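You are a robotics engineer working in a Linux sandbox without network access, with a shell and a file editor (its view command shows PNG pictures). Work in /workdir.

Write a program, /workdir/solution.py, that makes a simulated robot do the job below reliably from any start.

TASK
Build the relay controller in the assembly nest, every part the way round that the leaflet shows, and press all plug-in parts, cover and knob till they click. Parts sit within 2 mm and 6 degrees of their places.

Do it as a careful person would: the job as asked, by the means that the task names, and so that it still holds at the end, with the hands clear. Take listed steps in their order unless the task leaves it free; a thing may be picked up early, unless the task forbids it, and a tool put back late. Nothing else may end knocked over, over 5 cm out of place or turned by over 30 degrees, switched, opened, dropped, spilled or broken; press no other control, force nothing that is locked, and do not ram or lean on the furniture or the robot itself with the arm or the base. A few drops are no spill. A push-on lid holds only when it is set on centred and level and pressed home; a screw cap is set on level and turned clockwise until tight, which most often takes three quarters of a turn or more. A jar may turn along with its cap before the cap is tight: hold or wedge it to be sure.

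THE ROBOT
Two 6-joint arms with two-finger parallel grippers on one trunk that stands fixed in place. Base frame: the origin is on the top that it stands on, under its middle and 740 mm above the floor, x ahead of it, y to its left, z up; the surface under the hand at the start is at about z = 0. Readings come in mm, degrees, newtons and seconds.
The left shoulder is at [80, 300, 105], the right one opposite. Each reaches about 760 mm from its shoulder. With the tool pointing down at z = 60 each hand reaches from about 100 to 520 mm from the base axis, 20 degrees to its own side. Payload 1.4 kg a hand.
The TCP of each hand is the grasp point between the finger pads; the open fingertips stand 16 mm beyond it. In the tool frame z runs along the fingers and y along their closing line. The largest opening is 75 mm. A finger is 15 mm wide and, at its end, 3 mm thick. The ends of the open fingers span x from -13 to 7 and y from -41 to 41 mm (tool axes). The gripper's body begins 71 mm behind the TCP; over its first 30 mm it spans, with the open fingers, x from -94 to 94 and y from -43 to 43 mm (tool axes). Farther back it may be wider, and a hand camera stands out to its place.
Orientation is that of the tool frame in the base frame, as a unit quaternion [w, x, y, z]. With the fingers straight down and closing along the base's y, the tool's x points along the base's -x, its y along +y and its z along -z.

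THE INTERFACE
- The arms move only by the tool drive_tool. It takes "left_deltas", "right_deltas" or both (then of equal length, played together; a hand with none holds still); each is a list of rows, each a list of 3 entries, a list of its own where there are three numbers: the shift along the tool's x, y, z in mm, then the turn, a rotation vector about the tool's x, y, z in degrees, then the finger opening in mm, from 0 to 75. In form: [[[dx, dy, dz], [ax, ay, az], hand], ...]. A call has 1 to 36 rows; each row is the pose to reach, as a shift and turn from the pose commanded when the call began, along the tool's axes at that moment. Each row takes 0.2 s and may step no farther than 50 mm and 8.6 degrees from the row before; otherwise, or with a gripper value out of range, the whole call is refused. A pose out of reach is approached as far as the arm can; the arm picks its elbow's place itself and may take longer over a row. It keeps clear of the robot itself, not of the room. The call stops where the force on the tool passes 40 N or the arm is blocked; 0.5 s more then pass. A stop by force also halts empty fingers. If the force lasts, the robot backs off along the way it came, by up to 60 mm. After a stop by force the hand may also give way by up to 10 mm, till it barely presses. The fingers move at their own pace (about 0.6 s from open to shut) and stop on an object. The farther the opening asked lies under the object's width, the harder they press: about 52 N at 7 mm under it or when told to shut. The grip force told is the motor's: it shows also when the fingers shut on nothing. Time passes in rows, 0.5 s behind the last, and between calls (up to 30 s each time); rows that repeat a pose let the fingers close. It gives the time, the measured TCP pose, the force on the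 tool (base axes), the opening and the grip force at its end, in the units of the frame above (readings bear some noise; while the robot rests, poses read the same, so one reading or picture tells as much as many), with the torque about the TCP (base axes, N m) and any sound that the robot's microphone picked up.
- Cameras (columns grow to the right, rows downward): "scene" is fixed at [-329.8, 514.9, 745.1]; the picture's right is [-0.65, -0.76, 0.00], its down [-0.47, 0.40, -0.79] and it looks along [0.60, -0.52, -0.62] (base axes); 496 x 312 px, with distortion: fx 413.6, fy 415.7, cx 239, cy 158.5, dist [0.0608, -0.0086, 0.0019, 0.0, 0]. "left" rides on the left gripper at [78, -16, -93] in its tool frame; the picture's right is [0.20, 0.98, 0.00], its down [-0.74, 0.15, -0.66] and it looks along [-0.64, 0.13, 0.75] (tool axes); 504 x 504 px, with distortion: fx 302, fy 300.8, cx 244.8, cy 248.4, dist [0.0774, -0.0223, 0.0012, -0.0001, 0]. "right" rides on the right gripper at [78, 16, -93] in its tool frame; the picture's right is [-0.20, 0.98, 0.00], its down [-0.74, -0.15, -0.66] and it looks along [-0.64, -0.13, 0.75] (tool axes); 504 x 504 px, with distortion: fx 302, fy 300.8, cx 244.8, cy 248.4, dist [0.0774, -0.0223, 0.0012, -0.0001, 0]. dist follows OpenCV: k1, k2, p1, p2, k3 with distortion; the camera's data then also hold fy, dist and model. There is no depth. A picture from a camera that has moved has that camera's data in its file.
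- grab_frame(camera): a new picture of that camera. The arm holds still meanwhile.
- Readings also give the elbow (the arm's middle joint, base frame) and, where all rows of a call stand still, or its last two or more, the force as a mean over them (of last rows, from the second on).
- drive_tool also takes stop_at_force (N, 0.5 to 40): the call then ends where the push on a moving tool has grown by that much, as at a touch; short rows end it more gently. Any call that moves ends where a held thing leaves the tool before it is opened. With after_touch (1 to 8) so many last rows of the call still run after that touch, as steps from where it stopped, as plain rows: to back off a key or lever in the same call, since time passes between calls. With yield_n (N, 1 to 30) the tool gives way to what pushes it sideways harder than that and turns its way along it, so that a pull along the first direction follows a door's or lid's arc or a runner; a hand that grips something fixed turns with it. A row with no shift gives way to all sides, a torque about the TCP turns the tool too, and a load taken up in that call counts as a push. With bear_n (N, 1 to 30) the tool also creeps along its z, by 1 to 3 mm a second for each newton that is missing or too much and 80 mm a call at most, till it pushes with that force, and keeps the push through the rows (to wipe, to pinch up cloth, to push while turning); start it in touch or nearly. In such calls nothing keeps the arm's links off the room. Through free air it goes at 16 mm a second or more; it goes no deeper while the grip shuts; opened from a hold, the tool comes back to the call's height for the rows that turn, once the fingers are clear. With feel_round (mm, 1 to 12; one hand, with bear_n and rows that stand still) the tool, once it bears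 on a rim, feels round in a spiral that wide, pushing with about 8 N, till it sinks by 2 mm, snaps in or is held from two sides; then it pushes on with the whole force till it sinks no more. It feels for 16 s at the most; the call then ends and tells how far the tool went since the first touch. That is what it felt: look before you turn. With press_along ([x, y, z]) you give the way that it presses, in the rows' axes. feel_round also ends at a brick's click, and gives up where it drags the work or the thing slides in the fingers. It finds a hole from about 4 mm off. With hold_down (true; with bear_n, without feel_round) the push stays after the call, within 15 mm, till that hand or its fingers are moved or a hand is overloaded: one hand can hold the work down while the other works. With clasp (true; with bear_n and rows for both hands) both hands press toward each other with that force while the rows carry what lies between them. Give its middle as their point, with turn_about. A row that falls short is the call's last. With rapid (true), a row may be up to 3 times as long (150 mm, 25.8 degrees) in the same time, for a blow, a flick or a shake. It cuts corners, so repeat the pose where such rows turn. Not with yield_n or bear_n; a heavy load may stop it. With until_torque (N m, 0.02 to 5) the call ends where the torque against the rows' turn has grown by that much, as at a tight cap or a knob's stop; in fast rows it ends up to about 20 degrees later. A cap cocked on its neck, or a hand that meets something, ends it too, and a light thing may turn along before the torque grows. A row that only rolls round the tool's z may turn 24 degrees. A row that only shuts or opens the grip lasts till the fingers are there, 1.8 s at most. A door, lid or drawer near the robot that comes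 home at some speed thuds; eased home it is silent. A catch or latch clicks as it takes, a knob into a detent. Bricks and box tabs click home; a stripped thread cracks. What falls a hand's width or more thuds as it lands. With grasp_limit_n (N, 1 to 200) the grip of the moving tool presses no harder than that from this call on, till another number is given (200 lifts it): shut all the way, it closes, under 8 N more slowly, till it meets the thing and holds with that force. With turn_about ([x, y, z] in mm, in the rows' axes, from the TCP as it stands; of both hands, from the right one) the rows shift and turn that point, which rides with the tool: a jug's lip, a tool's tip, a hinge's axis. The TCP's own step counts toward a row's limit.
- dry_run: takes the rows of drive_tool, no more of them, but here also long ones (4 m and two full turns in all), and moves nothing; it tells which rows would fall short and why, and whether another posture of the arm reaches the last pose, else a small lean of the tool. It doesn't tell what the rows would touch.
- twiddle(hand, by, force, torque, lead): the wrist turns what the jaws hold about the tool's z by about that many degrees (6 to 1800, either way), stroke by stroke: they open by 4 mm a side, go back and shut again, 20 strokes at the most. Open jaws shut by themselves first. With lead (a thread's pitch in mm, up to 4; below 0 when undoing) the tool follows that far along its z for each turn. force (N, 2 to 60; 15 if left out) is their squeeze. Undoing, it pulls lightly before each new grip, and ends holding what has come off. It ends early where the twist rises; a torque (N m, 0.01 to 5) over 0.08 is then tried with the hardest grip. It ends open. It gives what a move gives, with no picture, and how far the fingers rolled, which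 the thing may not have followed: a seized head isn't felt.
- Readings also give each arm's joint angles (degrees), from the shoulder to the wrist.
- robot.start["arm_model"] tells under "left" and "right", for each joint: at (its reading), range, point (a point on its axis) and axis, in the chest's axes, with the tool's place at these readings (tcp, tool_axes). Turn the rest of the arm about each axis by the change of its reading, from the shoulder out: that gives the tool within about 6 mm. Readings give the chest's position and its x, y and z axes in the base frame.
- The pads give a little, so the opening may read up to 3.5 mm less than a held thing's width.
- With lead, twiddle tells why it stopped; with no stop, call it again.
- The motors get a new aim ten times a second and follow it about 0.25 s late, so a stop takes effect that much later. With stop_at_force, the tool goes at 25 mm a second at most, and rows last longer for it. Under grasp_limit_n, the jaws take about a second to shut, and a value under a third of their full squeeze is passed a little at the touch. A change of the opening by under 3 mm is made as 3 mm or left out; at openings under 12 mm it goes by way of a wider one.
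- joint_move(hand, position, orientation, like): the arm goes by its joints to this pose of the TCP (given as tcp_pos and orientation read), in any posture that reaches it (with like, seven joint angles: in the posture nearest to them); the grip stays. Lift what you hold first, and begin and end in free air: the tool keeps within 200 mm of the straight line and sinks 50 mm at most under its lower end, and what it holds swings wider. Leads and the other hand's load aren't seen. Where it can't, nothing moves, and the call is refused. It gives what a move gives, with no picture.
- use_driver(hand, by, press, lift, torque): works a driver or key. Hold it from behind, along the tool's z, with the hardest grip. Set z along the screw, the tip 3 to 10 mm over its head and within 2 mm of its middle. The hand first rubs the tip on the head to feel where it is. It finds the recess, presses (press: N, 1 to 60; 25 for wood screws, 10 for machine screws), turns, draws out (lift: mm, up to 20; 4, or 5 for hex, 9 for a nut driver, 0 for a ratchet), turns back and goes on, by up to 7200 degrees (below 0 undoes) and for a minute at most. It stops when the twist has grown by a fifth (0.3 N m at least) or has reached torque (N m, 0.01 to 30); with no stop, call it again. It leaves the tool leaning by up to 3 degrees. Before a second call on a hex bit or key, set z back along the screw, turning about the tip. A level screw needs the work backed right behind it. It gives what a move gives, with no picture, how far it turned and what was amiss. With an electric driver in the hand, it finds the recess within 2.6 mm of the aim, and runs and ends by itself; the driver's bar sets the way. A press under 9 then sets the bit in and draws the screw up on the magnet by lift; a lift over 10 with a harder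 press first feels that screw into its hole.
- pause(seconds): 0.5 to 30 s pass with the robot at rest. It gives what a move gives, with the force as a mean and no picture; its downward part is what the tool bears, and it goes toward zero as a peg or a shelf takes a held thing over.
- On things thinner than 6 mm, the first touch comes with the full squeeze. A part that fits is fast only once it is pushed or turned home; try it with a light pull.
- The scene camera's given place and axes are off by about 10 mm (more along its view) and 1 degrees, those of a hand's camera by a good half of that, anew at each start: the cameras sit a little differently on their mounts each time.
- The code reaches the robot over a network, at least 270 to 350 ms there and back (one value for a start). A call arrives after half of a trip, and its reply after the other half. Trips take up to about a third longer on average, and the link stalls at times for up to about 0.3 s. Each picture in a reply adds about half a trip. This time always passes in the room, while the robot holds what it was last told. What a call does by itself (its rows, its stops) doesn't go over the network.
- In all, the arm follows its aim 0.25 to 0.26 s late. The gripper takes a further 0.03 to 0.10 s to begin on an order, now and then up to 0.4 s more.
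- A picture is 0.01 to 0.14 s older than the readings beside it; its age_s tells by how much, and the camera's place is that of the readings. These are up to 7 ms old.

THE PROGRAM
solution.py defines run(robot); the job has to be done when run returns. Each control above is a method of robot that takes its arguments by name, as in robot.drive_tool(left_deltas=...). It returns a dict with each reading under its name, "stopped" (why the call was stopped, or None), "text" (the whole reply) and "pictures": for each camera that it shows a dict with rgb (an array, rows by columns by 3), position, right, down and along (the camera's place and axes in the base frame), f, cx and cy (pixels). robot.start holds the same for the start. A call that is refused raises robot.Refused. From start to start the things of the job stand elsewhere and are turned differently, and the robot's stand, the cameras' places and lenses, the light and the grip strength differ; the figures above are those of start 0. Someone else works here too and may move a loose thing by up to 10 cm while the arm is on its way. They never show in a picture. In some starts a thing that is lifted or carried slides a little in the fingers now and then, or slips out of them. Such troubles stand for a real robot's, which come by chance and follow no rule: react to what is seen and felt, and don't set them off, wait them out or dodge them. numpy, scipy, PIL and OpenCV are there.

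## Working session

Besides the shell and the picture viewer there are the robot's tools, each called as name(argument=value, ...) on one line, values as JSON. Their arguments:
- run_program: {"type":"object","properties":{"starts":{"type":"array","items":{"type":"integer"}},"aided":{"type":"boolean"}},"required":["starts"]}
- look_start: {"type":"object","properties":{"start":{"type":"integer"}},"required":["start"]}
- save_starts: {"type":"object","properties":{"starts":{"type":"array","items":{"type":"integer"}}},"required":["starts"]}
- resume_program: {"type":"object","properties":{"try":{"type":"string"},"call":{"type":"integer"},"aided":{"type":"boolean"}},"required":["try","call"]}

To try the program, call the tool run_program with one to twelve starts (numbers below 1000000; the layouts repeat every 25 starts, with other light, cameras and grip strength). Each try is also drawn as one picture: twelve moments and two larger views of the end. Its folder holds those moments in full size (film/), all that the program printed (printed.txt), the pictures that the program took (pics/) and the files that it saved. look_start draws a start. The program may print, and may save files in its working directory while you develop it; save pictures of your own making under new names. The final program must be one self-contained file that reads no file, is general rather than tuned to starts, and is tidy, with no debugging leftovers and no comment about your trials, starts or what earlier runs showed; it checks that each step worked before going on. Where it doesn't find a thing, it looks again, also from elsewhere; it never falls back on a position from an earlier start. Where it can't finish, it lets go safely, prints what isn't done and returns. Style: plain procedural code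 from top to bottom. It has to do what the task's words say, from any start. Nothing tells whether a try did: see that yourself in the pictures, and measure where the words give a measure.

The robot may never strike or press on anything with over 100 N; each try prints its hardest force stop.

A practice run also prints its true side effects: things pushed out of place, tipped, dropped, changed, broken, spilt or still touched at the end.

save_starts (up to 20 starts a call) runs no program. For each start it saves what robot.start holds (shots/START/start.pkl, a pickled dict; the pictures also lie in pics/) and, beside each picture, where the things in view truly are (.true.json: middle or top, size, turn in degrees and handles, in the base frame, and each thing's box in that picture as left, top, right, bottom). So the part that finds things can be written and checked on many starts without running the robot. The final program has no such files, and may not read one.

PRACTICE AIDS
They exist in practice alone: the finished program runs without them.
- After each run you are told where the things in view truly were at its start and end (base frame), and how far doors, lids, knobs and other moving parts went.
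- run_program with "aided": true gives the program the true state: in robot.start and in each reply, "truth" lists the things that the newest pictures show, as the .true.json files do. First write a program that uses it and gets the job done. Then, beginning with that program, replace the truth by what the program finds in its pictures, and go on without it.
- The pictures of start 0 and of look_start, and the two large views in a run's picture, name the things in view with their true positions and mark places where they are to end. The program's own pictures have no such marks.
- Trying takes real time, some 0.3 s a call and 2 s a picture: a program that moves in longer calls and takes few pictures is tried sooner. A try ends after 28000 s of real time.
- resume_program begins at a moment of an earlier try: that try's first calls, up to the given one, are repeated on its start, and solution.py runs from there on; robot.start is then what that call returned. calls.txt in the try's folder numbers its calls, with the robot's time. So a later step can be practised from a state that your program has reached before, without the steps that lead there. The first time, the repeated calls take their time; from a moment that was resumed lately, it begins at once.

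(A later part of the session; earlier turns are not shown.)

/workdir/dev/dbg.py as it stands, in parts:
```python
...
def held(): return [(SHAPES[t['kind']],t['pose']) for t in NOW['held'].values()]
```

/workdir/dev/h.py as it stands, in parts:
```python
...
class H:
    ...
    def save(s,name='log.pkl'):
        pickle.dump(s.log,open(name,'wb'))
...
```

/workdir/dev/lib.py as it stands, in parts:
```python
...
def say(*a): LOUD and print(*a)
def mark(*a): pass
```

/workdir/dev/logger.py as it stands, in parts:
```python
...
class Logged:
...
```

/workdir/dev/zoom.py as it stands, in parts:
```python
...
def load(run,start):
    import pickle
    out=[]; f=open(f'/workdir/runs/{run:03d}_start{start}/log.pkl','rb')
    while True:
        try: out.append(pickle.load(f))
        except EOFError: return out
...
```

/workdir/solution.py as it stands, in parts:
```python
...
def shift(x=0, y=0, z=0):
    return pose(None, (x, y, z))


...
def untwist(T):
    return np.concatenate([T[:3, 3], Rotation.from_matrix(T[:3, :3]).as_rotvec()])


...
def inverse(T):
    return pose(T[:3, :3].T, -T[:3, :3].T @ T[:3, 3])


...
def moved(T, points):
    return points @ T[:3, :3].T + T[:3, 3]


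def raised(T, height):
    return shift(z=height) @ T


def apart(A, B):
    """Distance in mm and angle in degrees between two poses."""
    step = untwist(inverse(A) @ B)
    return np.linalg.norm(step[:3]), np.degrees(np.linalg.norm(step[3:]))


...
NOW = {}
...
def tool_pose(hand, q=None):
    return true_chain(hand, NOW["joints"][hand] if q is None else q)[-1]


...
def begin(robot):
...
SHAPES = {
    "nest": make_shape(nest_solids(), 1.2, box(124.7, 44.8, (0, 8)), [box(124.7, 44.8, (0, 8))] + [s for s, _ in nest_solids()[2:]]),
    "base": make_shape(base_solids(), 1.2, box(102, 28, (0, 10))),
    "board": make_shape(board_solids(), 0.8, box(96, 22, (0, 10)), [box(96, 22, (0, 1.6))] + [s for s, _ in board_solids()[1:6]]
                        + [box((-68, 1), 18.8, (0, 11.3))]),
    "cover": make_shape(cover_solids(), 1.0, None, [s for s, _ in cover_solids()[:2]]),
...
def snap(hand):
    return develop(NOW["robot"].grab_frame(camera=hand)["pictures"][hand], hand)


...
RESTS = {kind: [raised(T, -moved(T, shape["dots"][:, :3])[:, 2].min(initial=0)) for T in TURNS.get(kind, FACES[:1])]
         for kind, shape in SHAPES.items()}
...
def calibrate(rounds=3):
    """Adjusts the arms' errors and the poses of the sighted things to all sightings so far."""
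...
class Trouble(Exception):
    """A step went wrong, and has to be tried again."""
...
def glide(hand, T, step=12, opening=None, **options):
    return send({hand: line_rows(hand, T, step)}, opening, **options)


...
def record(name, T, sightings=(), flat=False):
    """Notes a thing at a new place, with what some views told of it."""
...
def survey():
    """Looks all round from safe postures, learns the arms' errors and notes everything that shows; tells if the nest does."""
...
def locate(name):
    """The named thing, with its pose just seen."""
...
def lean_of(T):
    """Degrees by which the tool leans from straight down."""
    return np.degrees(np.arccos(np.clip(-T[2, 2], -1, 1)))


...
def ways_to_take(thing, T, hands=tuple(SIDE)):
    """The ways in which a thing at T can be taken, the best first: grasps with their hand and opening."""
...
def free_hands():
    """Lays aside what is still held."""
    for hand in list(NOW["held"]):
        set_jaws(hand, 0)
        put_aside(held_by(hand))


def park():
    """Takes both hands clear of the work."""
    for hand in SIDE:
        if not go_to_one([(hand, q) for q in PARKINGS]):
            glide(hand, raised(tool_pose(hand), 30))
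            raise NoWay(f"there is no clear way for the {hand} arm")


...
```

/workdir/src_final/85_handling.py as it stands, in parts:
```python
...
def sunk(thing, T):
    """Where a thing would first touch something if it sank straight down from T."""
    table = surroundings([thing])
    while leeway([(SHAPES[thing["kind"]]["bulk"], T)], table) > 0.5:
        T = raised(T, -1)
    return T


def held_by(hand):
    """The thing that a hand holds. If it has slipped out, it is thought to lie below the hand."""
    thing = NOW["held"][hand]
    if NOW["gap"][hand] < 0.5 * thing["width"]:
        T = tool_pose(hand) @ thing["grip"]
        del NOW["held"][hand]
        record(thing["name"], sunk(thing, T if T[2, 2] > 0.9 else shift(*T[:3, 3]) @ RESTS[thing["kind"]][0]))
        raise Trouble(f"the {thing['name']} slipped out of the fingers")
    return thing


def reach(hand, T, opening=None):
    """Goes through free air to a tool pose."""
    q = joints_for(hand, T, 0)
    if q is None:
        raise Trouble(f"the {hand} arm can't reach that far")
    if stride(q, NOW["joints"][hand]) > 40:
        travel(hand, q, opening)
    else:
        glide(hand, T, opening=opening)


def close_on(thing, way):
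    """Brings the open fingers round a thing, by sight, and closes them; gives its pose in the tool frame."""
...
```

```bash
cd /workdir && sed -n '/^2[89][0-9] /p' runs/034_start822/calls.txt | tr '\n' '|'; echo; grep -n "def plan_release" -A32 src/80_planning.py; grep -n "def plan_move" -A42 src/80_planning.py; grep -n "def way_held" -A8 src/80_planning.py;  grep -n "def surroundings" -A28 src/*.py; grep -n "def arm_bulks" -A22 src/*.py; grep -n "def record" -A10 src/*.py; grep -n "def free_places" -A30 src/*.py; cat exp/resume.py; cat dev/logger.py
```

```text
280 505.4 s grab_frame|281 505.9 s grab_frame|282 512.1 s drive_tool|283 513.1 s joint_move|284 514.4 s drive_tool|285 515.7 s drive_tool|286 520.9 s drive_tool|287 524.0 s drive_tool|288 524.4 s grab_frame|289 530.1 s drive_tool|290 530.5 s grab_frame|291 534.8 s drive_tool|292 535.1 s grab_frame|293 536.6 s drive_tool|294 538.1 s drive_tool|295 539.5 s drive_tool|296 540.6 s drive_tool|297 542.1 s drive_tool|298 542.4 s grab_frame|299 548.2 s drive_tool|
181:def plan_release(thing, way):
182-    """The way that a thing is held in, and a free place to set it down on an edge, as near upright as it can be if it can stand."""
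183-    turns = [pitched(lean) @ DOWN @ inverse(way["tool"]) for lean in (0, -34, 34, -42, 42)] + [pose(thing["pose"][:3, :3])]
184-    for turn in sorted(turns, key=lambda turn: -turn[2, 2] * (thing["kind"] not in TOPPLERS)):
185-        lowest = min((turn @ way["tool"] @ (0, 0, 18, 1))[2], (turn @ SHAPES[thing["kind"]]["bulk"]["skin"])[2].min())
186-        for T in free_places(thing, raised(turn, 1.5 - lowest)):
187-            if placing_strain(thing, way, T, 25) is not None:
188-                return way, T
189-    return None
190-
191-
192-def top_of(thing):
193-    """The spot on a thing to press on."""
194-    shape, T = SHAPES[thing["kind"]], thing["pose"]
195-    spot = {"board": (14.4, 0, 26.3), "display": (0, 11, 20.3)}.get(thing["kind"]) if T[2, 2] > 0.9 else None
196-    return moved(T, np.array(spot)) if spot else np.append(middle_of(thing)[:2], moved(T, shape["dots"][:, :3])[:, 2].max())
197-
198-
199-def plan_touch(thing, spot, step, leans, sink=0):
200-    """The best hand and tool pose that put the shut fingertips on a spot of a thing and can then sink and go some step, or None."""
201-    table, own = surroundings([thing]), table_of([(SHAPES[thing["kind"]]["bulk"], thing["pose"])])
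202-    options = []
203-    for hand, lean, bearing, roll in itertools.product(SIDE, leans, (0, -20, 20, -50, 50, -90, 90, 180), range(0, 360, 30)):
204-        heading = np.degrees(np.arctan2(spot[1] - 300 * SIDE[hand], spot[0] - 60))
205-        T = shift(*spot) @ yawed(heading + bearing) @ pitched(-lean) @ yawed(roll) @ DOWN @ shift(z=-16)
206-        q = unchain(hand, T)
207-        if q is not None and spare(q) > -3:
208-            options.append((0.5 * lean + 2 * max(0, 15 - spare(q)) + NOW["chance"].uniform(0, 1 + NOW["doubt"]), hand, T))
209-    for _, hand, T in sorted(options, key=lambda option: option[0]):
210-        tools = [raised(T, 3 - sink), raised(T, 20), shift(*step) @ raised(T, 3 - sink)]
211-        postures = [joints_for(hand, tool, 1) for tool in tools]
212-        gripper = gripper_bulks(hand, raised(T, 7), 0)
213-        tips, rest = leeway(gripper[0:4:2], own), leeway(gripper[1:4:2] + gripper[4:], own)
168:def plan_move(thing, ways, seat, height):
169-    """One of some ways to hold a thing and a free place to lay it: one from which it can go to its seat, if possible."""
170-    moves, rests = [], RESTS[thing["kind"]][:6 if thing["kind"] in TOPPLERS else 1]
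171-    for T in free_places(thing, min(rests, key=lambda rest: lean_of(rest @ ways[0]["tool"]) - 30 * abs(rest[2, 0]))):
172-        if len(moves) < 30 and sum(apart(T, tried)[0] < 70 for _, tried in moves) < 3:
173-            move = next(((way, raised(T, drop)) for drop in (0, 2.5, 5) for way in ways
174-                         if placing_strain(thing, way, raised(T, drop), 25) is not None), None)
175-            if move and plan_carry(thing, ways_to_take(thing, T), seat, height):
176-                return move
177-            moves += [move] if move else []
178-    return min(moves, key=lambda move: abs(move[1][1, 3]), default=None)
179-
180-
181-def plan_release(thing, way):
182-    """The way that a thing is held in, and a free place to set it down on an edge, as near upright as it can be if it can stand."""
183-    turns = [pitched(lean) @ DOWN @ inverse(way["tool"]) for lean in (0, -34, 34, -42, 42)] + [pose(thing["pose"][:3, :3])]
184-    for turn in sorted(turns, key=lambda turn: -turn[2, 2] * (thing["kind"] not in TOPPLERS)):
185-        lowest = min((turn @ way["tool"] @ (0, 0, 18, 1))[2], (turn @ SHAPES[thing["kind"]]["bulk"]["skin"])[2].min())
186-        for T in free_places(thing, raised(turn, 1.5 - lowest)):
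187-            if placing_strain(thing, way, T, 25) is not None:
188-                return way, T
189-    return None
190-
191-
192-def top_of(thing):
193-    """The spot on a thing to press on."""
194-    shape, T = SHAPES[thing["kind"]], thing["pose"]
195-    spot = {"board": (14.4, 0, 26.3), "display": (0, 11, 20.3)}.get(thing["kind"]) if T[2, 2] > 0.9 else None
196-    return moved(T, np.array(spot)) if spot else np.append(middle_of(thing)[:2], moved(T, shape["dots"][:, :3])[:, 2].max())
197-
198-
199-def plan_touch(thing, spot, step, leans, sink=0):
200-    """The best hand and tool pose that put the shut fingertips on a spot of a thing and can then sink and go some step, or None."""
201-    table, own = surroundings([thing]), table_of([(SHAPES[thing["kind"]]["bulk"], thing["pose"])])
202-    options = []
203-    for hand, lean, bearing, roll in itertools.product(SIDE, leans, (0, -20, 20, -50, 50, -90, 90, 180), range(0, 360, 30)):
204-        heading = np.degrees(np.arctan2(spot[1] - 300 * SIDE[hand], spot[0] - 60))
205-        T = shift(*spot) @ yawed(heading + bearing) @ pitched(-lean) @ yawed(roll) @ DOWN @ shift(z=-16)
206-        q = unchain(hand, T)
207-        if q is not None and spare(q) > -3:
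208-            options.append((0.5 * lean + 2 * max(0, 15 - spare(q)) + NOW["chance"].uniform(0, 1 + NOW["doubt"]), hand, T))
209-    for _, hand, T in sorted(options, key=lambda option: option[0]):
210-        tools = [raised(T, 3 - sink), raised(T, 20), shift(*step) @ raised(T, 3 - sink)]
84:def way_held(hand):
85-    thing = NOW["held"][hand]
86-    return dict(hand=hand, tool=inverse(thing["grip"]), width=thing["width"], cost=0, held=True)
87-
88-
89-def placing_strain(thing, way, T, height):
90-    """The strain of lowering a thing that is held in some way to T, from some height, and of letting go of it there."""
91-    tool = T @ way["tool"]
92-    return strain(way["hand"], tool, way["width"] + 6, surroundings([thing]), [raised(tool, height), tool @ shift(z=-20)], "held" in way)
src/35_bulk.py:52:def surroundings(skip=(), floor=0):
src/35_bulk.py-53-    """The table of the mat, the robot's fixed parts, the wall behind the leaflet and all things at rest but those to skip.
src/35_bulk.py-54-
src/35_bulk.py-55-    The leaflet is only card: the more often a step has failed, the nearer to it the hands may come.
src/35_bulk.py-56-    """
src/35_bulk.py-57-    tables = [table_of([(FLOOR, shift(z=floor)), (FIXTURES, np.eye(4))])]
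src/35_bulk.py-58-    for thing in NOW["things"].values():
src/35_bulk.py-59-        if not any(thing is other for other in [*skip, *NOW["held"].values()]):
src/35_bulk.py-60-            tables.append(table_of([(SHAPES[thing["kind"]]["bulk"], thing["pose"])]))
src/35_bulk.py-61-            if thing["kind"] == "leaflet":
src/35_bulk.py-62-                tables[-1:] = tables[-1] + (0, 0, 0, NOW["doubt"] / 5), table_of([(WALL, thing["pose"])])
src/35_bulk.py-63-    return np.vstack(tables)
src/35_bulk.py-64-
src/35_bulk.py-65-
src/35_bulk.py-66-def leeways(movers, table, most=30.0):
src/35_bulk.py-67-    """For each solid of a table, about how near the movers come to it, up to most."""
src/35_bulk.py-68-    gaps = np.full(len(table), float(most))
src/35_bulk.py-69-    for bulk, T in movers:
src/35_bulk.py-70-        near = np.flatnonzero((table @ (T @ bulk["middle"])).max(1) < bulk["radius"] + most)
src/35_bulk.py-71-        if len(near):
src/35_bulk.py-72-            gaps[near] = np.minimum(gaps[near], (table[near] @ T @ bulk["skin"]).max(1).min(1) - bulk["padding"])
src/35_bulk.py-73-    return gaps
src/35_bulk.py-74-
src/35_bulk.py-75-
src/35_bulk.py-76-def leeway(movers, table, most=30.0):
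src/35_bulk.py-77-    return leeways(movers, table, most).min()
src/35_bulk.py-78-
src/35_bulk.py-79-
src/35_bulk.py-80-def arm_leeways(hand, q, table, most=30.0, gap=None):
src/35_bulk.py:43:def arm_bulks(hand, q, gap=None):
src/35_bulk.py-44-    frames = true_chain(hand, q)
src/35_bulk.py-45-    return gripper_bulks(hand, frames[-1], NOW["gap"][hand] if gap is None else gap) + held_bulks(hand, frames[-1]) + link_bulks(frames)
src/35_bulk.py-46-
src/35_bulk.py-47-
src/35_bulk.py-48-def table_of(placed):
src/35_bulk.py-49-    return np.vstack([bulk["planes"] @ inverse(T) for bulk, T in placed])
src/35_bulk.py-50-
src/35_bulk.py-51-
src/35_bulk.py-52-def surroundings(skip=(), floor=0):
src/35_bulk.py-53-    """The table of the mat, the robot's fixed parts, the wall behind the leaflet and all things at rest but those to skip.
src/35_bulk.py-54-
src/35_bulk.py-55-    The leaflet is only card: the more often a step has failed, the nearer to it the hands may come.
src/35_bulk.py-56-    """
src/35_bulk.py-57-    tables = [table_of([(FLOOR, shift(z=floor)), (FIXTURES, np.eye(4))])]
src/35_bulk.py-58-    for thing in NOW["things"].values():
src/35_bulk.py-59-        if not any(thing is other for other in [*skip, *NOW["held"].values()]):
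src/35_bulk.py-60-            tables.append(table_of([(SHAPES[thing["kind"]]["bulk"], thing["pose"])]))
src/35_bulk.py-61-            if thing["kind"] == "leaflet":
src/35_bulk.py-62-                tables[-1:] = tables[-1] + (0, 0, 0, NOW["doubt"] / 5), table_of([(WALL, thing["pose"])])
src/35_bulk.py-63-    return np.vstack(tables)
src/35_bulk.py-64-
src/35_bulk.py-65-
src/70_finding.py:25:def record(name, T, sightings=(), flat=False):
src/70_finding.py-26-    """Notes a thing at a new place, with what some views told of it."""
src/70_finding.py-27-    kind = kind_of(name)
src/70_finding.py-28-    rest = max(RESTS[kind], key=lambda rest: rest[2, :3] @ T[2, :3])
src/70_finding.py-29-    thing = NOW["things"][name] = dict(name=name, kind=kind, pose=T, rest=rest, flat=flat, built=False)
src/70_finding.py-30-    NOW["sightings"] += [dict(s, thing=thing) for s in sightings if s["found"] > 0.55 * s["sought"] and s["found"] > 15]
src/70_finding.py-31-    return thing
src/70_finding.py-32-
src/70_finding.py-33-
src/70_finding.py-34-def views_of(names, pictures):
src/70_finding.py-35-    """Views in which all but the named thing or things make up the scene."""
src/80_planning.py:155:def free_places(thing, rest):
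src/80_planning.py-156-    """Poses in which a thing could rest on the mat, clear of the nest and of everything else; the handiest first."""
src/80_planning.py-157-    shape, nest = SHAPES[thing["kind"]], NOW["things"]["nest"]["pose"]
src/80_planning.py-158-    table = np.vstack([surroundings([thing], -100), table_of([(KEEP_FREE, nest)])])
src/80_planning.py-159-    places = []
src/80_planning.py-160-    for x, y, yaw in NOW["chance"].uniform((170, -450, 0), (560, 450, 360), (2500 if thing["kind"] in LARGE else 700, 3)):
src/80_planning.py-161-        T = shift(x, y) @ yawed(yaw) @ shift(*-moved(rest, shape["middle"])[:2]) @ rest
src/80_planning.py-162-        room = leeway([(shape["bulk"], T)], table, 50)
src/80_planning.py-163-        if room > 14 and (np.abs(moved(inverse(nest) @ T, shape["middle"])[:2] + (0, 55)) < (450, 185)).all():
src/80_planning.py-164-            places.append((abs(x - 330) + 0.6 * abs(y) - 5 * room, len(places), T))
src/80_planning.py-165-    return [T for _, _, T in sorted(places)]
src/80_planning.py-166-
src/80_planning.py-167-
src/80_planning.py-168-def plan_move(thing, ways, seat, height):
src/80_planning.py-169-    """One of some ways to hold a thing and a free place to lay it: one from which it can go to its seat, if possible."""
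src/80_planning.py-170-    moves, rests = [], RESTS[thing["kind"]][:6 if thing["kind"] in TOPPLERS else 1]
src/80_planning.py-171-    for T in free_places(thing, min(rests, key=lambda rest: lean_of(rest @ ways[0]["tool"]) - 30 * abs(rest[2, 0]))):
src/80_planning.py-172-        if len(moves) < 30 and sum(apart(T, tried)[0] < 70 for _, tried in moves) < 3:
src/80_planning.py-173-            move = next(((way, raised(T, drop)) for drop in (0, 2.5, 5) for way in ways
src/80_planning.py-174-                         if placing_strain(thing, way, raised(T, drop), 25) is not None), None)
src/80_planning.py-175-            if move and plan_carry(thing, ways_to_take(thing, T), seat, height):
src/80_planning.py-176-                return move
src/80_planning.py-177-            moves += [move] if move else []
src/80_planning.py-178-    return min(moves, key=lambda move: abs(move[1][1, 3]), default=None)
src/80_planning.py-179-
src/80_planning.py-180-
src/80_planning.py-181-def plan_release(thing, way):
src/80_planning.py-182-    """The way that a thing is held in, and a free place to set it down on an edge, as near upright as it can be if it can stand."""
src/80_planning.py-183-    turns = [pitched(lean) @ DOWN @ inverse(way["tool"]) for lean in (0, -34, 34, -42, 42)] + [pose(thing["pose"][:3, :3])]
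src/80_planning.py-184-    for turn in sorted(turns, key=lambda turn: -turn[2, 2] * (thing["kind"] not in TOPPLERS)):
src/80_planning.py-185-        lowest = min((turn @ way["tool"] @ (0, 0, 18, 1))[2], (turn @ SHAPES[thing["kind"]]["bulk"]["skin"])[2].min())
def run(robot):
    robot=Logged(robot); restore(robot,30,603,'trouble yellow relay'); note(robot.start)
    for t in list(NOW['things'].values())+[s['thing'] for s in NOW['sightings'] if s['thing']]:
        if t['kind'] in('nest','board'): t['rest']=np.eye(4)
    calibrate(8)
    global ATTEMPTS
    ATTEMPTS=4
    try: say('RESULT',assemble('yellow relay'))
    except Exception: say(_tb.format_exc())
    mark('end')
# ---- development logging
import pickle as _pk, time as _tm, traceback as _tb
np.set_printoptions(precision=2,suppress=True,linewidth=200)
class Logged:
    def __init__(s,r): s.r=r; s.start=r.start; s.Refused=r.Refused; s.n=0; s.f=open('log.pkl','wb'); _pk.dump(('start',{},r.start),s.f); s.t0=_tm.time()
    def mark(s,tag):
        _pk.dump(('mark',dict(tag=tag,call=s.n),{k:v for k,v in NOW.items() if k!='robot'}),s.f); s.f.flush()
        say('##',tag,'real',round(_tm.time()-s.t0),'cpu',round(_tm.process_time()))
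    def __getattr__(s,name):
        def f(**k):
            try: r=getattr(s.r,name)(**k)
            except s.Refused as e:
                _pk.dump((name,k,str(e)),s.f); s.f.flush(); say('REFUSED',name,e); raise
            s.n+=1; _pk.dump((name,k,r),s.f); s.f.flush(); return r
        return f
def restore(robot,run,start,tag):
    f=open(f'/workdir/runs/{run:03d}_start{start}/log.pkl','rb')
    while True:
        n,k,r=_pk.load(f)
        if n=='mark' and k['tag']==tag: break
    NOW.clear(); NOW.update(r,robot=robot); robot.n=k['call']
_dbg=open('dbg.txt','w')
def say(*a): print('%4d %5.0f'%(NOW['robot'].n,NOW['reply']['t']),*a,file=_dbg,flush=True)
def mark(tag): NOW['robot'].mark(tag)
```

```bash
cd /workdir && python - <<'EOF'
import glob, os, json
import numpy as np
from PIL import Image, ImageDraw
d='runs/034_start822'
calls=[l.split() for l in open(d+'/calls.txt') if l[0].isdigit()]
grabs=[float(c[1]) for c in calls if c[3]=='grab_frame']
fs=sorted(glob.glob(d+'/pics/*.png'),key=lambda f:int(os.path.basename(f).split('_')[0]))
fs=fs[len(fs)-len(grabs):]
sel=[(t,f) for t,f in zip(grabs,fs) if 528<t<570]
tiles=[]
for t,f in sel:
    im=Image.open(f).convert('RGB').crop((100,60,400,360)); ImageDraw.Draw(im).text((3,3),f'{t:.0f} {os.path.basename(f)}',fill=(255,0,0)); tiles.append(np.array(im))
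while len(tiles)%5: tiles.append(np.zeros_like(tiles[0]))
Image.fromarray(np.vstack([np.hstack(tiles[i:i+5]) for i in range(0,len(tiles),5)])).save('v/a.png')
EOF
grep -h "closed" runs/03[0-2]*/dbg.txt | python -c "
import sys,re,collections
c=collections.defaultdict(list)
for l in sys.stdin:
    a=l.split(']')[-1].split(); g,w=float(a[0]),float(a[1]); c[round(w,1)].append(g)
for w in sorted(c): print(w,len(c[w]),sorted(c[w])[:4],max(c[w]))
"
```

```text
9.4 2 [8.9, 9.2] 9.2
12.5 3 [12.0, 12.0, 12.2] 12.2
19.5 23 [18.5, 18.5, 18.5, 18.5] 18.9
24.0 52 [22.2, 22.2, 22.3, 22.3] 29.2
25.0 1 [24.5] 24.5
27.0 2 [26.3, 26.4] 26.4
27.1 10 [25.8, 25.9, 25.9, 25.9] 26.4
27.4 29 [27.3, 27.3, 27.4, 27.4] 29.2
29.0 161 [0.0, 0.0, 0.0, 0.0] 28.3
29.9 4 [28.4, 28.5, 28.5, 28.6] 28.6
31.0 47 [29.7, 29.7, 29.7, 29.7] 35.5
32.0 61 [27.0, 30.7, 30.7, 30.7] 37.8
40.0 3 [38.6, 38.8, 38.9] 38.9
44.0 21 [42.9, 42.9, 42.9, 42.9] 43.1
56.0 57 [4.1, 54.9, 55.2, 55.2] 55.8
```

View /workdir/v/a.png

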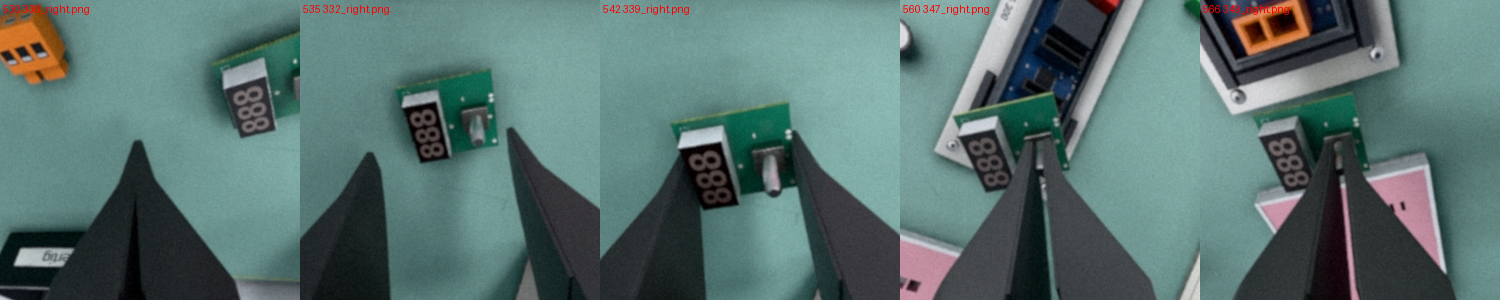

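```bash
cd /workdir && cat > dev/gaps.py <<'EOF'
import pickle, glob, sys, collections
import numpy as np
empties, drops = [], []
for f in sorted(glob.glob('/workdir/runs/03[02]_start*/log.pkl')):
    fh = open(f, 'rb'); asked = {}; hold = {'left': [], 'right': []}
    def close(h):
        g = hold[h]
        if len(g) > 3:
            g = np.array(g[2:])
            if g[0] > 2: drops.append((round(float(g[0] - g.min()), 1), float(g[0]), f.split('/')[-2], h, np.unique(g.round(0)).tolist()))
            else: empties.append(float(g[1:].max()))
        hold[h] = []
    while True:
        try: n, k, r = pickle.load(fh)
        except Exception: break
        if n in ('mark', 'start') or isinstance(r, str): continue
        for h in hold:
            if h + '_deltas' in k: asked[h] = k[h + '_deltas'][-1][2]
            if asked.get(h) == 0: hold[h].append(r[h + '_finger_gap'])
            else: close(h)
print(len(empties), sorted(empties)[-12:])
print(len(drops))
for d in sorted(drops)[::-1][:25]: print(d)
EOF
python dev/gaps.py; grep -n '"dots"\|dots=' src/30_shapes.py | head; grep -n "def held_bulks" -A6 src/35_bulk.py; sed -n 1,83p src/80_planning.py
```

```text
151:    shape["dots"] = np.vstack(dots)
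157:    dots = [np.hstack([moved(T, shape["dots"][:, :3]), shape["dots"][:, 3:6] @ T[:3, :3].T, shape["dots"][:, 6:]]) for shape, T in members]
158:    return dict(planes=np.vstack([shape["planes"] @ inverse(T) for shape, T in members]), dots=np.vstack(dots),
195:        shape["dots"] = shape["dots"][(shape["dots"][:, 2] > -46) & (shape["dots"][:, 0] > -42)]
38:def held_bulks(hand, T):
39-    thing = NOW["held"].get(hand)
40-    return [(SHAPES[thing["kind"]]["bulk"], T @ thing["grip"])] if thing else []
41-
42-
43-def arm_bulks(hand, q, gap=None):
44-    frames = true_chain(hand, q)
# ---------------------------------------------------------------- planning grasps
# A grasp is a dict: the tool's pose in the thing's frame, the width between the jaws, and a cost.

def pinches(aims, closing, width, angles, cost=0):
    """Grasps that put the pads on some points, close along x (0) or y (1) and lean by some angles from the top."""
    return [dict(tool=shift(*aim) @ yawed(90 - 90 * closing) @ pitched(angle) @ yawed(flip) @ DOWN @ shift(z=-11), width=width,
                 cost=cost + 0.3 * np.hypot(*aim[:2]) + 4 * any(aim[:2])) for aim in aims for angle in angles for flip in (0, 180)]


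def end_pinches(spots, height, angles, cost):
    """Grasps from a thing's top to its foot at some spots, from the -y side at an angle of zero."""
    return [dict(grasp, tool=shift(*spot, height / 2) @ hinge(0, np.pi / 2) @ grasp["tool"])
            for spot in spots for grasp in pinches([(0, 0, 0)], 1, height, angles, cost)]


def toppler_grasps(kind):
    """Grasps of the top, with which the part can be built in, then of the middle and of the foot, then from top to foot."""
    half, top = SHAPES[kind]["half"], SHAPES[kind]["corners"][-1, 2]
    grasps = pinches([(x, 0, top - 3.5) for x in (0, -2.5, 2.5)], 1, 2 * half[1], range(-36, 37, 9))
    grasps += pinches([(0, 0, top - 1.5)], 1, 2 * half[1], range(-36, 37, 9), 10)
    grasps += pinches([(0, 0, top - 3.5)], 0, 2 * half[0], range(-36, 37, 9), 25)
    grasps += [grasp for closing in (1, 0) for z, cost in [(top - 11, 0), (0.4 * top - 3.8, 3)]
               for grasp in pinches([(0, 0, z)], closing, 2 * half[closing], range(0, 360, 15), cost + 25 * (1 - closing))]
    return grasps + end_pinches([(0, 10 if kind == "fuse" else 6.5)], top, range(0, 360, 15), 80)


LEANS, ROUND = range(-60, 61, 10), range(0, 360, 10)
GRASPS = {kind: toppler_grasps(kind) for kind in TOPPLERS}
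GRASPS.update(
    base=pinches([(x, 0, 7.5) for x in (0, -35, 35, -70, 70, -93, 93)], 1, 56, LEANS),
    board=pinches([(14.4, 0, 18)], 1, 27.4, LEANS) + pinches([(-88, 0, 11)], 1, 32, LEANS) + pinches([(88, 0, 11)], 1, 25, LEANS),
    cover=pinches([(x, 0, z) for x, z in ((0, 25), (-35, 25), (35, 25), (-64, 29), (64, 29), (-94, 8), (94, 8))], 1, 56, LEANS)
    + pinches([(x, 0, 7) for x in (-35, 35)], 1, 56, range(150, 211, 10))
    + [grasp for y, angles in ((-20, range(-30, 31, 10)), (20, range(150, 211, 10)))
       for grasp in end_pinches([(-25, y), (0, y), (25, y)], 38.3, angles, 30)],
    display=pinches([(0, 0, 9.5)], 1, 44, ROUND) + pinches([(0, 0, 9.5), (0, -14, 9.5), (0, 14, 11)], 0, 40, ROUND, 10),
    knob=[dict(grasp, tool=yawed(yaw) @ grasp["tool"]) for yaw in range(0, 180, 20) for grasp in pinches([(0, 0, 10)], 1, 19.5, ROUND)])
HOVER = 32
KEEP_FREE = make_bulk([box(130, 50, (0, 50))], 500)


def lean_of(T):
    """Degrees by which the tool leans from straight down."""
    return np.degrees(np.arccos(np.clip(-T[2, 2], -1, 1)))


def strain(hand, T, gap, table, ways, lenient=False):
    """How awkward it is for the tool to be at T and at some poses on its way there; None where it can't be."""
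    if lean_of(T) > 66:
        return None
    postures = [joints_for(hand, P, 3 - 1.5 * lenient) for P in [T] + ways]
    if any(q is None for q in postures):
        return None
    room = min(leeway(gripper_bulks(hand, P, gap), table, 4) for P in [T] + ways)
    links, gripper = link_bulks(true_chain(hand, postures[0])), gripper_bulks(hand, T, gap)
    if (room < 0.9 - lenient or leeway(links[2:], table) < 5 or leeway(gripper, table_of(links[:2])) < 8
            or leeway(gripper + links, table_of([(PILLARS[OTHER[hand]], np.eye(4))])) < 15):
        return None
    as_read = gripper_bulks(hand, chain(hand, postures[0])[-1], gap)
    crowding = 20 - leeway(as_read, table_of([(FIXTURES, np.eye(4))]), 20)
    fumbles = sum(who == hand and max(apart(T, tried)) < 14 for who, tried in NOW["fumbles"])
    return 0.6 * lean_of(T) + 2 * max(0, 15 - min(map(spare, postures))) + 3 * (4 - room) + 4 * crowding + 15 * fumbles


def ways_to_take(thing, T, hands=tuple(SIDE)):
    """The ways in which a thing at T can be taken, the best first: grasps with their hand and opening."""
    table, own = surroundings([thing]), table_of([(SHAPES[thing["kind"]]["bulk"], np.eye(4))])
    ways = []
    for grasp, hand in itertools.product(GRASPS[thing["kind"]], hands):
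        tool = T @ grasp["tool"]
        if lean_of(tool) > 66 or joints_for(hand, tool @ shift(z=-2), 2) is None:
            continue
        for back, extra in [(0, 13), (2, 13), (0, 7), (2, 7), (3.5, 10)]:
            local = grasp["tool"] @ shift(z=-back)
            if leeway(gripper_bulks(hand, T @ local, grasp["width"] + extra)[:4], table, 2) > 0.9:
                cost = strain(hand, T @ local, grasp["width"] + extra, table, [T @ local @ shift(z=-HOVER), raised(T @ local, 25)])
                if cost is not None and leeway(gripper_bulks(hand, local, grasp["width"] + 2), own) > 0.2:
                    ways.append(dict(grasp, tool=local, hand=hand, opening=grasp["width"] + extra,
                                     cost=grasp["cost"] + cost + 2 * back + 13 - extra + NOW["chance"].uniform(0, NOW["doubt"])))
                break
    return sorted(ways, key=lambda way: way["cost"])

Traceback (most recent call last):
  File "/workdir/dev/gaps.py", line 19, in <module>
    if asked.get(h) == 0: hold[h].append(r[h + '_finger_gap'])
                                         ~^^^^^^^^^^^^^^^^^^^
KeyError: 'left_finger_gap'
```

```bash
cd /workdir && sed -i "s/or isinstance(r, str): continue/or isinstance(r, str) or 'left_finger_gap' not in r: continue/" dev/gaps.py && python dev/gaps.py; sed -n 135,160p src/30_shapes.py
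```

```text
192 [0.0, 0.0, 0.0, 0.0, 0.0, 0.0, 0.1, 0.2, 0.2, 0.6, 1.0, 1.0]
461
(55.4, 55.4, '032_start711', 'right', [0.0, 9.0, 55.0])
(22.4, 22.4, '030_start610', 'right', [0.0, 22.0])
(0.4, 28.1, '032_start706', 'left', [28.0])
(0.4, 28.1, '030_start609', 'left', [28.0])
(0.4, 28.1, '030_start602', 'left', [28.0])
(0.3, 55.4, '030_start602', 'left', [55.0])
(0.3, 31.0, '030_start613', 'right', [31.0])
(0.3, 28.2, '030_start613', 'right', [28.0])
(0.3, 22.4, '030_start621', 'right', [22.0])
(0.3, 22.3, '032_start712', 'right', [22.0])
(0.2, 55.6, '030_start604', 'left', [55.0, 56.0])
(0.2, 55.2, '030_start622', 'right', [55.0])
(0.2, 28.2, '032_start710', 'left', [28.0])
(0.2, 22.6, '030_start612', 'left', [22.0, 23.0])
(0.2, 18.8, '030_start622', 'right', [19.0])
(0.2, 18.7, '030_start623', 'right', [18.0, 19.0])
(0.1, 29.9, '032_start704', 'right', [30.0])
(0.1, 29.8, '030_start617', 'right', [30.0])
(0.1, 22.4, '032_start704', 'right', [22.0])
(0.0, 55.8, '032_start704', 'left', [56.0])
(0.0, 55.8, '030_start609', 'right', [56.0])
(0.0, 55.7, '032_start711', 'left', [56.0])
(0.0, 55.7, '032_start710', 'left', [56.0])
(0.0, 55.7, '030_start617', 'left', [56.0])
(0.0, 55.7, '030_start608', 'left', [56.0])
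    body is the box that its outline follows; bulk are simpler solids to keep clear of.
    """
    corners = np.vstack([points for points, _ in solids])
    body = corners if body is None else np.array(body, float)
    low, high = body.min(0), body.max(0)
    hulls = [hull(np.array(points, float)) for points, _ in solids]
    shape = dict(planes=np.array([np.vstack([planes] + [(0, 0, 0, -1)] * (24 - len(planes))) for planes, _ in hulls]),
                 paint=np.array([PAINTS.index(paint) for _, paint in solids]), middle=(low + high) / 2, half=(high - low) / 2,
                 corners=np.array(box(*zip(corners.min(0), corners.max(0)))), radius=np.linalg.norm(high - low) / 2)
    shape["bulk"] = make_bulk([shape["corners"]] if bulk is None else bulk, 12 * step)
    dots = []
    for a, b in np.vstack([edges for _, edges in hulls]):
        length = np.linalg.norm(b - a)
        count = max(1, int(length / step))
        along = (np.arange(count)[:, None] + 0.5) / count
        dots.append(np.hstack([a + (b - a) * along, np.tile((b - a) / length, (count, 1)), np.minimum(along, 1 - along) * length]))
    shape["dots"] = np.vstack(dots)
    return shape


def joined(members):
    """One shape, for fitting only, of several (shape, pose)."""
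    dots = [np.hstack([moved(T, shape["dots"][:, :3]), shape["dots"][:, 3:6] @ T[:3, :3].T, shape["dots"][:, 6:]]) for shape, T in members]
    return dict(planes=np.vstack([shape["planes"] @ inverse(T) for shape, T in members]), dots=np.vstack(dots),
                paint=np.concatenate([shape["paint"] for shape, _ in members]), middle=np.zeros(3))
```

```bash
cd /workdir && python - <<'EOF'
p='src/85_handling.py'
s=open(p).read()
old=s[s.index('def held_by(hand):'):s.index('def reach(hand, T, opening=None):')]
new='''def slid(thing, gap):
    """The grip on a thing that has slid toward the fingertips till what is left between them is no wider than a gap."""
    dots = moved(thing["grip"], SHAPES[thing["kind"]]["dots"][:, :3])
    for distance in range(60):
        between = dots[(dots[:, 2] + distance < 16) & (np.abs(dots[:, 0] + 3) < 10), 1]
        if len(between) and np.ptp(between) < gap + 3.5:
            return shift(0, -(between.min() + between.max()) / 2, distance) @ thing["grip"]
    return thing["grip"]


def held_by(hand):
    """The thing that a hand holds.

    If it has slipped out, it is thought to lie below the hand. If the fingers have caught it by a thinner part, it is still held.
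    """
    thing, gap = NOW["held"][hand], NOW["gap"][hand]
    if gap < 2:
        T = tool_pose(hand) @ thing["grip"]
        del NOW["held"][hand]
        record(thing["name"], sunk(thing, T if T[2, 2] > 0.9 else shift(*T[:3, 3]) @ RESTS[thing["kind"]][0]))
        raise Trouble(f"the {thing['name']} slipped out of the fingers")
    if gap < thing["width"] - 6:
        grip = slid(thing, gap)
        thing.update({"grip": grip, "first grip": grip, "width": gap})
        raise Trouble(f"the {thing['name']} has slid and hangs by a thinner part")
    return thing


'''
open(p,'w').write(s.replace(old,new))
EOF
cat > exp/shaft.py <<'EOF'
def run(robot):
    robot=Logged(robot); begin(robot)
    try:
        survey(); calibrate()
        for trial in range(2):
            thing=locate('display')
            ways=[w for w in ways_to_take(thing,thing['pose']) if w['width']==44 and lean_of(w['tool'])<(12,35)[trial] and lean_of(w['tool'])>(-1,15)[trial]]
            if not ways: say('no way'); continue
            way=ways[0]; hand=way['hand']
            shaft=dict(way,tool=shift(0,-12,19)@way['tool'],width=5.5,opening=22)
            true=close_on(thing,shaft)
            NOW['held'][hand]=record('display',thing['pose'])
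            NOW['held'][hand].update({'grip':true,'first grip':true,'width':5})
            glide(hand,raised(tool_pose(hand),60))
            NOW['held'][hand].update({'grip':inverse(way['tool']),'first grip':inverse(way['tool']),'width':44})
            mark('hanging'); say('gap',NOW['gap'][hand],'lean',lean_of(way['tool']))
            for k in range(3):
                try:
                    free_hands(); say('FREE'); break
                except Trouble as t:
                    say('TROUBLE',t, hand in NOW['held'] and untwist(inverse(true)@NOW['held'][hand]['grip']))
            snap(hand); laid=NOW['things']['display']['pose'].copy()
            say('heard',NOW['reply'].get('heard'),'found',apart(laid,locate('display')['pose']),NOW['things']['display']['pose'][2])
        park()
    except Exception: say(_tb.format_exc())
    mark('end')
EOF
./build.sh exp/shaft.py && python -c "import ast;ast.parse(open('solution.py').read())"
```

```text
(no output)
```

run_program(starts=[822,800,803,806])

```text
start 822: the program ran to its end; ended at 142 s after 73 calls; force stops 0; side effects: none; picture: runs/035_start822/film.png
truly, at the start (base frame, mm): dark grey housing base middle [149.0, 143.0, 7.0], turned 170.0 degrees; blue main board middle [350.0, 210.0, 13.0], turned -90.0 degrees; yellow plug-in relay middle [512.0, -471.0, 7.0], turned -48.0 degrees; teal plug-in relay middle [458.0, -30.0, 7.0], turned 63.0 degrees; yellow plug-in relay middle [418.0, -112.0, 7.0], turned 76.0 degrees; red fuse carrier middle [378.0, -51.0, 5.0], turned -38.0 degrees; green terminal plug middle [399.0, 6.0, 7.0], turned -2.0 degrees; orange terminal plug middle [388.0, -496.0, 7.0], turned 7.0 degrees; small display board middle [417.0, -394.0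, 18.0], turned -166.0 degrees; pale grey housing cover middle [495.0, 267.0, 20.0], turned -131.0 degrees; black knob middle [216.0, -142.0, 8.0], turned 37.0 degrees; foam kit tray middle [300.0, -340.0, 7.0], turned -90.0 degrees; controller leaflet middle [602.0, -113.0, 133.0], turned -88.0 degrees; finished goods bin middle [635.0, -570.0, 30.0], turned -90.0 degrees
truly, at the end (base frame, mm): dark grey housing base middle [149.0, 143.0, 7.0], turned 170.0 degrees; blue main board middle [350.0, 210.0, 13.0], turned -90.0 degrees; yellow plug-in relay middle [512.0, -471.0, 7.0], turned -48.0 degrees; teal plug-in relay middle [458.0, -30.0, 7.0], turned 63.0 degrees; yellow plug-in relay middle [418.0, -112.0, 7.0], turned 76.0 degrees; red fuse carrier middle [378.0, -51.0, 5.0], turned -38.0 degrees; green terminal plug middle [399.0, 6.0, 7.0], turned -2.0 degrees; orange terminal plug middle [388.0, -496.0, 7.0], turned 7.0 degrees; small display board middle [194.0, 6.0, 18.0], turned 166.0 degrees; pale grey housing cover middle [495.0, 267.0, 20.0], turned -131.0 degrees; black knob middle [216.0, -142.0, 8.0], turned 37.0 degrees; foam kit tray middle [300.0, -340.0, 7.0], turned -90.0 degrees

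start 800: the program ran to its end; ended at 152 s after 77 calls; force stops 0; side effects: none; picture: runs/035_start800/film.png
truly, at the start (base frame, mm): dark grey housing base middle [164.0, 83.0, 7.0], turned 46.0 degrees; blue main board middle [350.0, 210.0, 13.0], turned -90.0 degrees; yellow plug-in relay middle [393.0, 7.0, 7.0], turned -144.0 degrees; teal plug-in relay middle [355.0, -190.0, 13.0], turned 0.0 degrees; yellow plug-in relay middle [411.0, -112.0, 7.0], turned 19.0 degrees; red fuse carrier middle [311.0, -173.0, 23.0], turned 170.0 degrees; green terminal plug middle [175.0, -241.0, 7.0], turned -100.0 degrees; orange terminal plug middle [461.0, -321.0, 7.0], turned 106.0 degrees; small display board middle [401.0, -479.0, 18.0], turned -52.0 degrees; pale grey housing cover middle [560.0, 268.0, 20.0], turned 42.0 degrees; black knob middle [128.0, -157.0, 8.0], turned 67.0 degrees; foam kit tray middle [300.0, -340.0, 7.0], turned -90.0 degrees; controller leaflet middle [616.0, -87.0, 133.0], turned -89.0 degrees; finished goods bin middle [635.0, -570.0, 30.0], turned -90.0 degrees
truly, at the end (base frame, mm): dark grey housing base middle [164.0, 83.0, 7.0], turned 46.0 degrees; blue main board middle [350.0, 210.0, 13.0], turned -90.0 degrees; yellow plug-in relay middle [393.0, 7.0, 7.0], turned -144.0 degrees; teal plug-in relay middle [355.0, -190.0, 13.0], turned 0.0 degrees; yellow plug-in relay middle [411.0, -112.0, 7.0], turned 19.0 degrees; red fuse carrier middle [311.0, -173.0, 23.0], turned 170.0 degrees; green terminal plug middle [175.0, -241.0, 7.0], turned -100.0 degrees; orange terminal plug middle [461.0, -321.0, 7.0], turned 106.0 degrees; pale grey housing cover middle [560.0, 268.0, 20.0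], turned 42.0 degrees; black knob middle [128.0, -157.0, 8.0], turned 67.0 degrees; foam kit tray middle [300.0, -340.0, 7.0], turned -90.0 degrees

start 803: the program ran to its end; ended at 154 s after 75 calls; force stops 0; side effects: none; picture: runs/035_start803/film.png
truly, at the start (base frame, mm): dark grey housing base middle [332.0, 391.0, 7.0], turned 33.0 degrees; blue main board middle [620.0, 334.0, 13.0], turned -134.0 degrees; yellow plug-in relay middle [432.0, 141.0, 13.0], turned -45.0 degrees; teal plug-in relay middle [112.0, 195.0, 7.0], turned -114.0 degrees; yellow plug-in relay middle [422.0, 32.0, 7.0], turned -22.0 degrees; red fuse carrier middle [384.0, 193.0, 13.0], turned 10.0 degrees; green terminal plug middle [481.0, 171.0, 7.0], turned 68.0 degrees; orange terminal plug middle [179.0, 222.0, 7.0], turned 126.0 degrees; small display board middle [238.0, -136.0, 18.0], turned 35.0 degrees; pale grey housing cover middle [772.0, 282.0, 20.0], turned -105.0 degrees; black knob middle [231.0, -240.0, 8.0], turned -138.0 degrees; finished goods bin middle [258.0, -428.0, 30.0], turned -135.0 degrees; foam kit tray middle [184.0, -28.0, 7.0], turned -135.0 degrees; controller leaflet middle [556.0, -34.0, 133.0], turned -134.0 degrees
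truly, at the end (base frame, mm): dark grey housing base middle [332.0, 391.0, 7.0], turned 33.0 degrees; blue main board middle [620.0, 334.0, 13.0], turned -134.0 degrees; yellow plug-in relay middle [432.0, 141.0, 13.0], turned -45.0 degrees; teal plug-in relay middle [112.0, 195.0, 7.0], turned -114.0 degrees; yellow plug-in relay middle [422.0, 32.0, 7.0], turned -22.0 degrees; red fuse carrier middle [384.0, 193.0, 13.0], turned 10.0 degrees; green terminal plug middle [481.0, 171.0, 7.0], turned 68.0 degrees; orange terminal plug middle [179.0, 222.0, 7.0], turned 126.0 degrees; small display board middle [367.0, -4.0, 18.0], turned -106.0 degrees; pale grey housing cover middle [772.0, 282.0, 20.0], turned -105.0 degrees; black knob middle [231.0, -240.0, 8.0], turned -138.0 degrees; finished goods bin middle [258.0, -428.0, 30.0], turned -135.0 degrees; foam kit tray middle [184.0, -28.0, 7.0], turned -135.0 degrees

start 806: the program ran to its end; ended at 169 s after 83 calls; force stops 0; side effects: none; picture: runs/035_start806/film.png
truly, at the start (base frame, mm): dark grey housing base middle [169.0, 72.0, 7.0], turned 62.0 degrees; blue main board middle [399.0, 302.0, 13.0], turned -175.0 degrees; yellow plug-in relay middle [541.0, -394.0, 7.0], turned 125.0 degrees; teal plug-in relay middle [479.0, -275.0, 7.0], turned -79.0 degrees; yellow plug-in relay middle [441.0, -105.0, 7.0], turned 23.0 degrees; red fuse carrier middle [396.0, -291.0, 5.0], turned 93.0 degrees; green terminal plug middle [117.0, -143.0, 7.0], turned 73.0 degrees; orange terminal plug middle [284.0, -529.0, 7.0], turned 99.0 degrees; small display board middle [412.0, -449.0, 18.0], turned 40.0 degrees; pale grey housing cover middle [386.0, 130.0, 20.0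], turned 6.0 degrees; black knob middle [364.0, -197.0, 8.0], turned 63.0 degrees; foam kit tray middle [300.0, -340.0, 7.0], turned -90.0 degrees; controller leaflet middle [622.0, -68.0, 133.0], turned -90.0 degrees; finished goods bin middle [635.0, -570.0, 30.0], turned -90.0 degrees
truly, at the end (base frame, mm): dark grey housing base middle [169.0, 72.0, 7.0], turned 62.0 degrees; blue main board middle [399.0, 302.0, 13.0], turned -175.0 degrees; yellow plug-in relay middle [541.0, -394.0, 7.0], turned 125.0 degrees; teal plug-in relay middle [479.0, -275.0, 7.0], turned -79.0 degrees; yellow plug-in relay middle [441.0, -105.0, 7.0], turned 23.0 degrees; red fuse carrier middle [396.0, -291.0, 5.0], turned 93.0 degrees; green terminal plug middle [117.0, -143.0, 7.0], turned 73.0 degrees; orange terminal plug middle [284.0, -529.0, 7.0], turned 99.0 degrees; small display board middle [416.0, -30.0, 18.0], turned -71.0 degrees; pale grey housing cover middle [386.0, 130.0, 20.0], turned 6.0 degrees; black knob middle [364.0, -197.0, 8.0], turned 63.0 degrees; foam kit tray middle [300.0, -340.0, 7.0], turned -90.0 degrees
```

```bash
cd /workdir && for s in 822 800 803 806; do echo "== $s"; grep -E "closed|hanging|gap|TROUBLE|FREE|held q|heard|found|no way|Error|Trace|move |stopped" runs/035_start$s/dbg.txt | cut -c1-200 | tail -22; done
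```

```text
== 822
  30    60    closed [-0.6 -0.1 -1.1  0.1 -0.3 -0.1] 4.6 5.5
  31    62 ## hanging real 94 cpu 17
  31    62 gap 4.6 lean 0.0
  33    64 TROUBLE the display has slid and hangs by a thinner part [-0.59  0.    4.15  0.    0.    0.  ]
  35    66 move display ('right', 0, array([192.95, -25.94,   0.  ])) False
  38    75    held q 0.81 [0.81] [-0.7 -0.8  1.7 -1.3 -0.5  0.7] 2
  41    80 FREE
  46    88 heard None found (np.float64(1.623931422638826), np.float64(0.23024386071449812)) [-0.    0.    1.    0.14]
  56   110    closed [ 1.  -0.4 -0.7  0.   0.  -0.1] 4.6 5.5
  57   112 ## hanging real 154 cpu 22
  57   112 gap 4.6 lean 19.999999999999993
  59   115 TROUBLE the display has slid and hangs by a thinner part [ 7.85 -0.    0.28  0.    0.    0.  ]
  61   117 move display ('right', 0, array([192.24,   5.86,   0.  ])) False
  63   119    held q 0.81 [0.81] [-6.9 -1.  -4.1 -1.1 -0.1 -0.9] 12
  66   124 FREE
  71   134 heard None found (np.float64(1.4989732566820326), np.float64(0.29038046288076613)) [-0.    0.    1.   -0.01]
== 800
  30    59    closed [-1.2  1.   0.2 -0.  -0.2  0.1] 4.5 5.5
  31    61 ## hanging real 92 cpu 16
  31    61 gap 4.5 lean 0.0
  33    63 TROUBLE the display has slid and hangs by a thinner part [1.24 0.   2.79 0.   0.   0.  ]
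  35    65 move display ('right', 0, array([174.15, -62.03,   0.  ])) False
  37    72    held q 0.72 [0.72] [ 0.6  0.4  3.6  0.3 -0.8 -0.5] 2
  40    77 FREE
  46    90 heard None found (np.float64(2.0512925555311643), np.float64(3.4009962449274767)) [ 0.   -0.    1.    0.02]
  56   113    closed [ 1.   0.5 -0.9 -0.2 -0.1  0.1] 4.5 5.5
  57   115 ## hanging real 155 cpu 22
  57   115 gap 4.5 lean 19.999999999999993
  59   117 TROUBLE the display has slid and hangs by a thinner part [ 7.84 -0.    0.45  0.    0.    0.  ]
  61   119 move display ('right', 0, array([418.68, 105.56,   0.  ])) False
  63   127    held q 0.85 [0.85] [-5.9  0.4 -2.3 -0.3 -0.4 -0.6] 2
  66   132 FREE
  75   145 heard None found (np.float64(1.4127159629394885), np.float64(0.16523528979089572)) [-0.   -0.    1.    0.06]
== 803
  30    58    closed [ 0.5  0.5  0.1  0.  -0.1 -0. ] 4.6 5.5
  31    60 ## hanging real 90 cpu 17
  31    60 gap 4.6 lean 0.0
  33    62 TROUBLE the display has slid and hangs by a thinner part [-0.46  0.    2.94  0.    0.    0.  ]
  35    64 move display ('right', 0, array([339.71, -21.44,   0.  ])) False
  37    67    held q 0.81 [0.81] [-0.1  0.5  2.8  0.5 -0.1 -0.3] 2
  40    72 FREE
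  46    86 heard None found (np.float64(1.4576428007673443), np.float64(0.12041082163624726)) [ 0.   -0.    1.   -0.04]
  58   119    closed [-0.8  0.2 -1.  -0.  -0.1 -0.2] 4.6 5.5
  59   121 ## hanging real 157 cpu 23
  59   121 gap 4.6 lean 19.999999999999993
  61   123 TROUBLE the display has slid and hangs by a thinner part [7.29 0.   1.4  0.   0.   0.  ]
  63   125 move display ('left', 0, array([359.99,  -5.06,   0.  ])) False
  65   130    held q 0.74 [0.74] [ 5.8  0.4  0.3 -0.1 -0.3  0. ] 2
  68   134 FREE
  73   145 heard None found (np.float64(3.2829950072479672), np.float64(0.7668009997830538)) [-0.   -0.    1.    0.09]
== 806
  30    64    closed [ 0.7 -0.1 -1.2  0.3 -0.2  0.1] 4.3 5.5
  31    66 ## hanging real 100 cpu 18
  31    66 gap 4.3 lean 0.0
  33    68 TROUBLE the display has slid and hangs by a thinner part [-0.72  0.    4.23  0.    0.    0.  ]
  35    70 move display ('right', 0, array([405.37,  15.66,   0.  ])) False
  37    74    held q 0.79 [0.79] [-3.   0.   0.9  0.4 -0.4  0.3] 2
  40    80 FREE
  45    88 heard None found (np.float64(1.7256615300681801), np.float64(0.18353465255278317)) [ 0.   -0.    1.    0.05]
  58   111    closed [-0.4  0.6 -1.3 -0.2  0.1 -0. ] 4.3 5.5
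  59   113 ## hanging real 156 cpu 23
  59   113 gap 4.3 lean 19.999999999999993
  61   115 TROUBLE the display has slid and hangs by a thinner part [-6.33  0.    0.34  0.    0.    0.  ]
  63   117 move display ('right', 0, array([386.95,  44.8 ,   0.  ])) False
  65   119    held q 0.82 [0.82] [-8.2  0.  -3.4 -0.1 -0.1  0.2] 2
  68   124 FREE
  81   161 heard None found (np.float64(73.51024171408832), np.float64(2.004051632643828)) [-0.    0.    1.    0.15]
```

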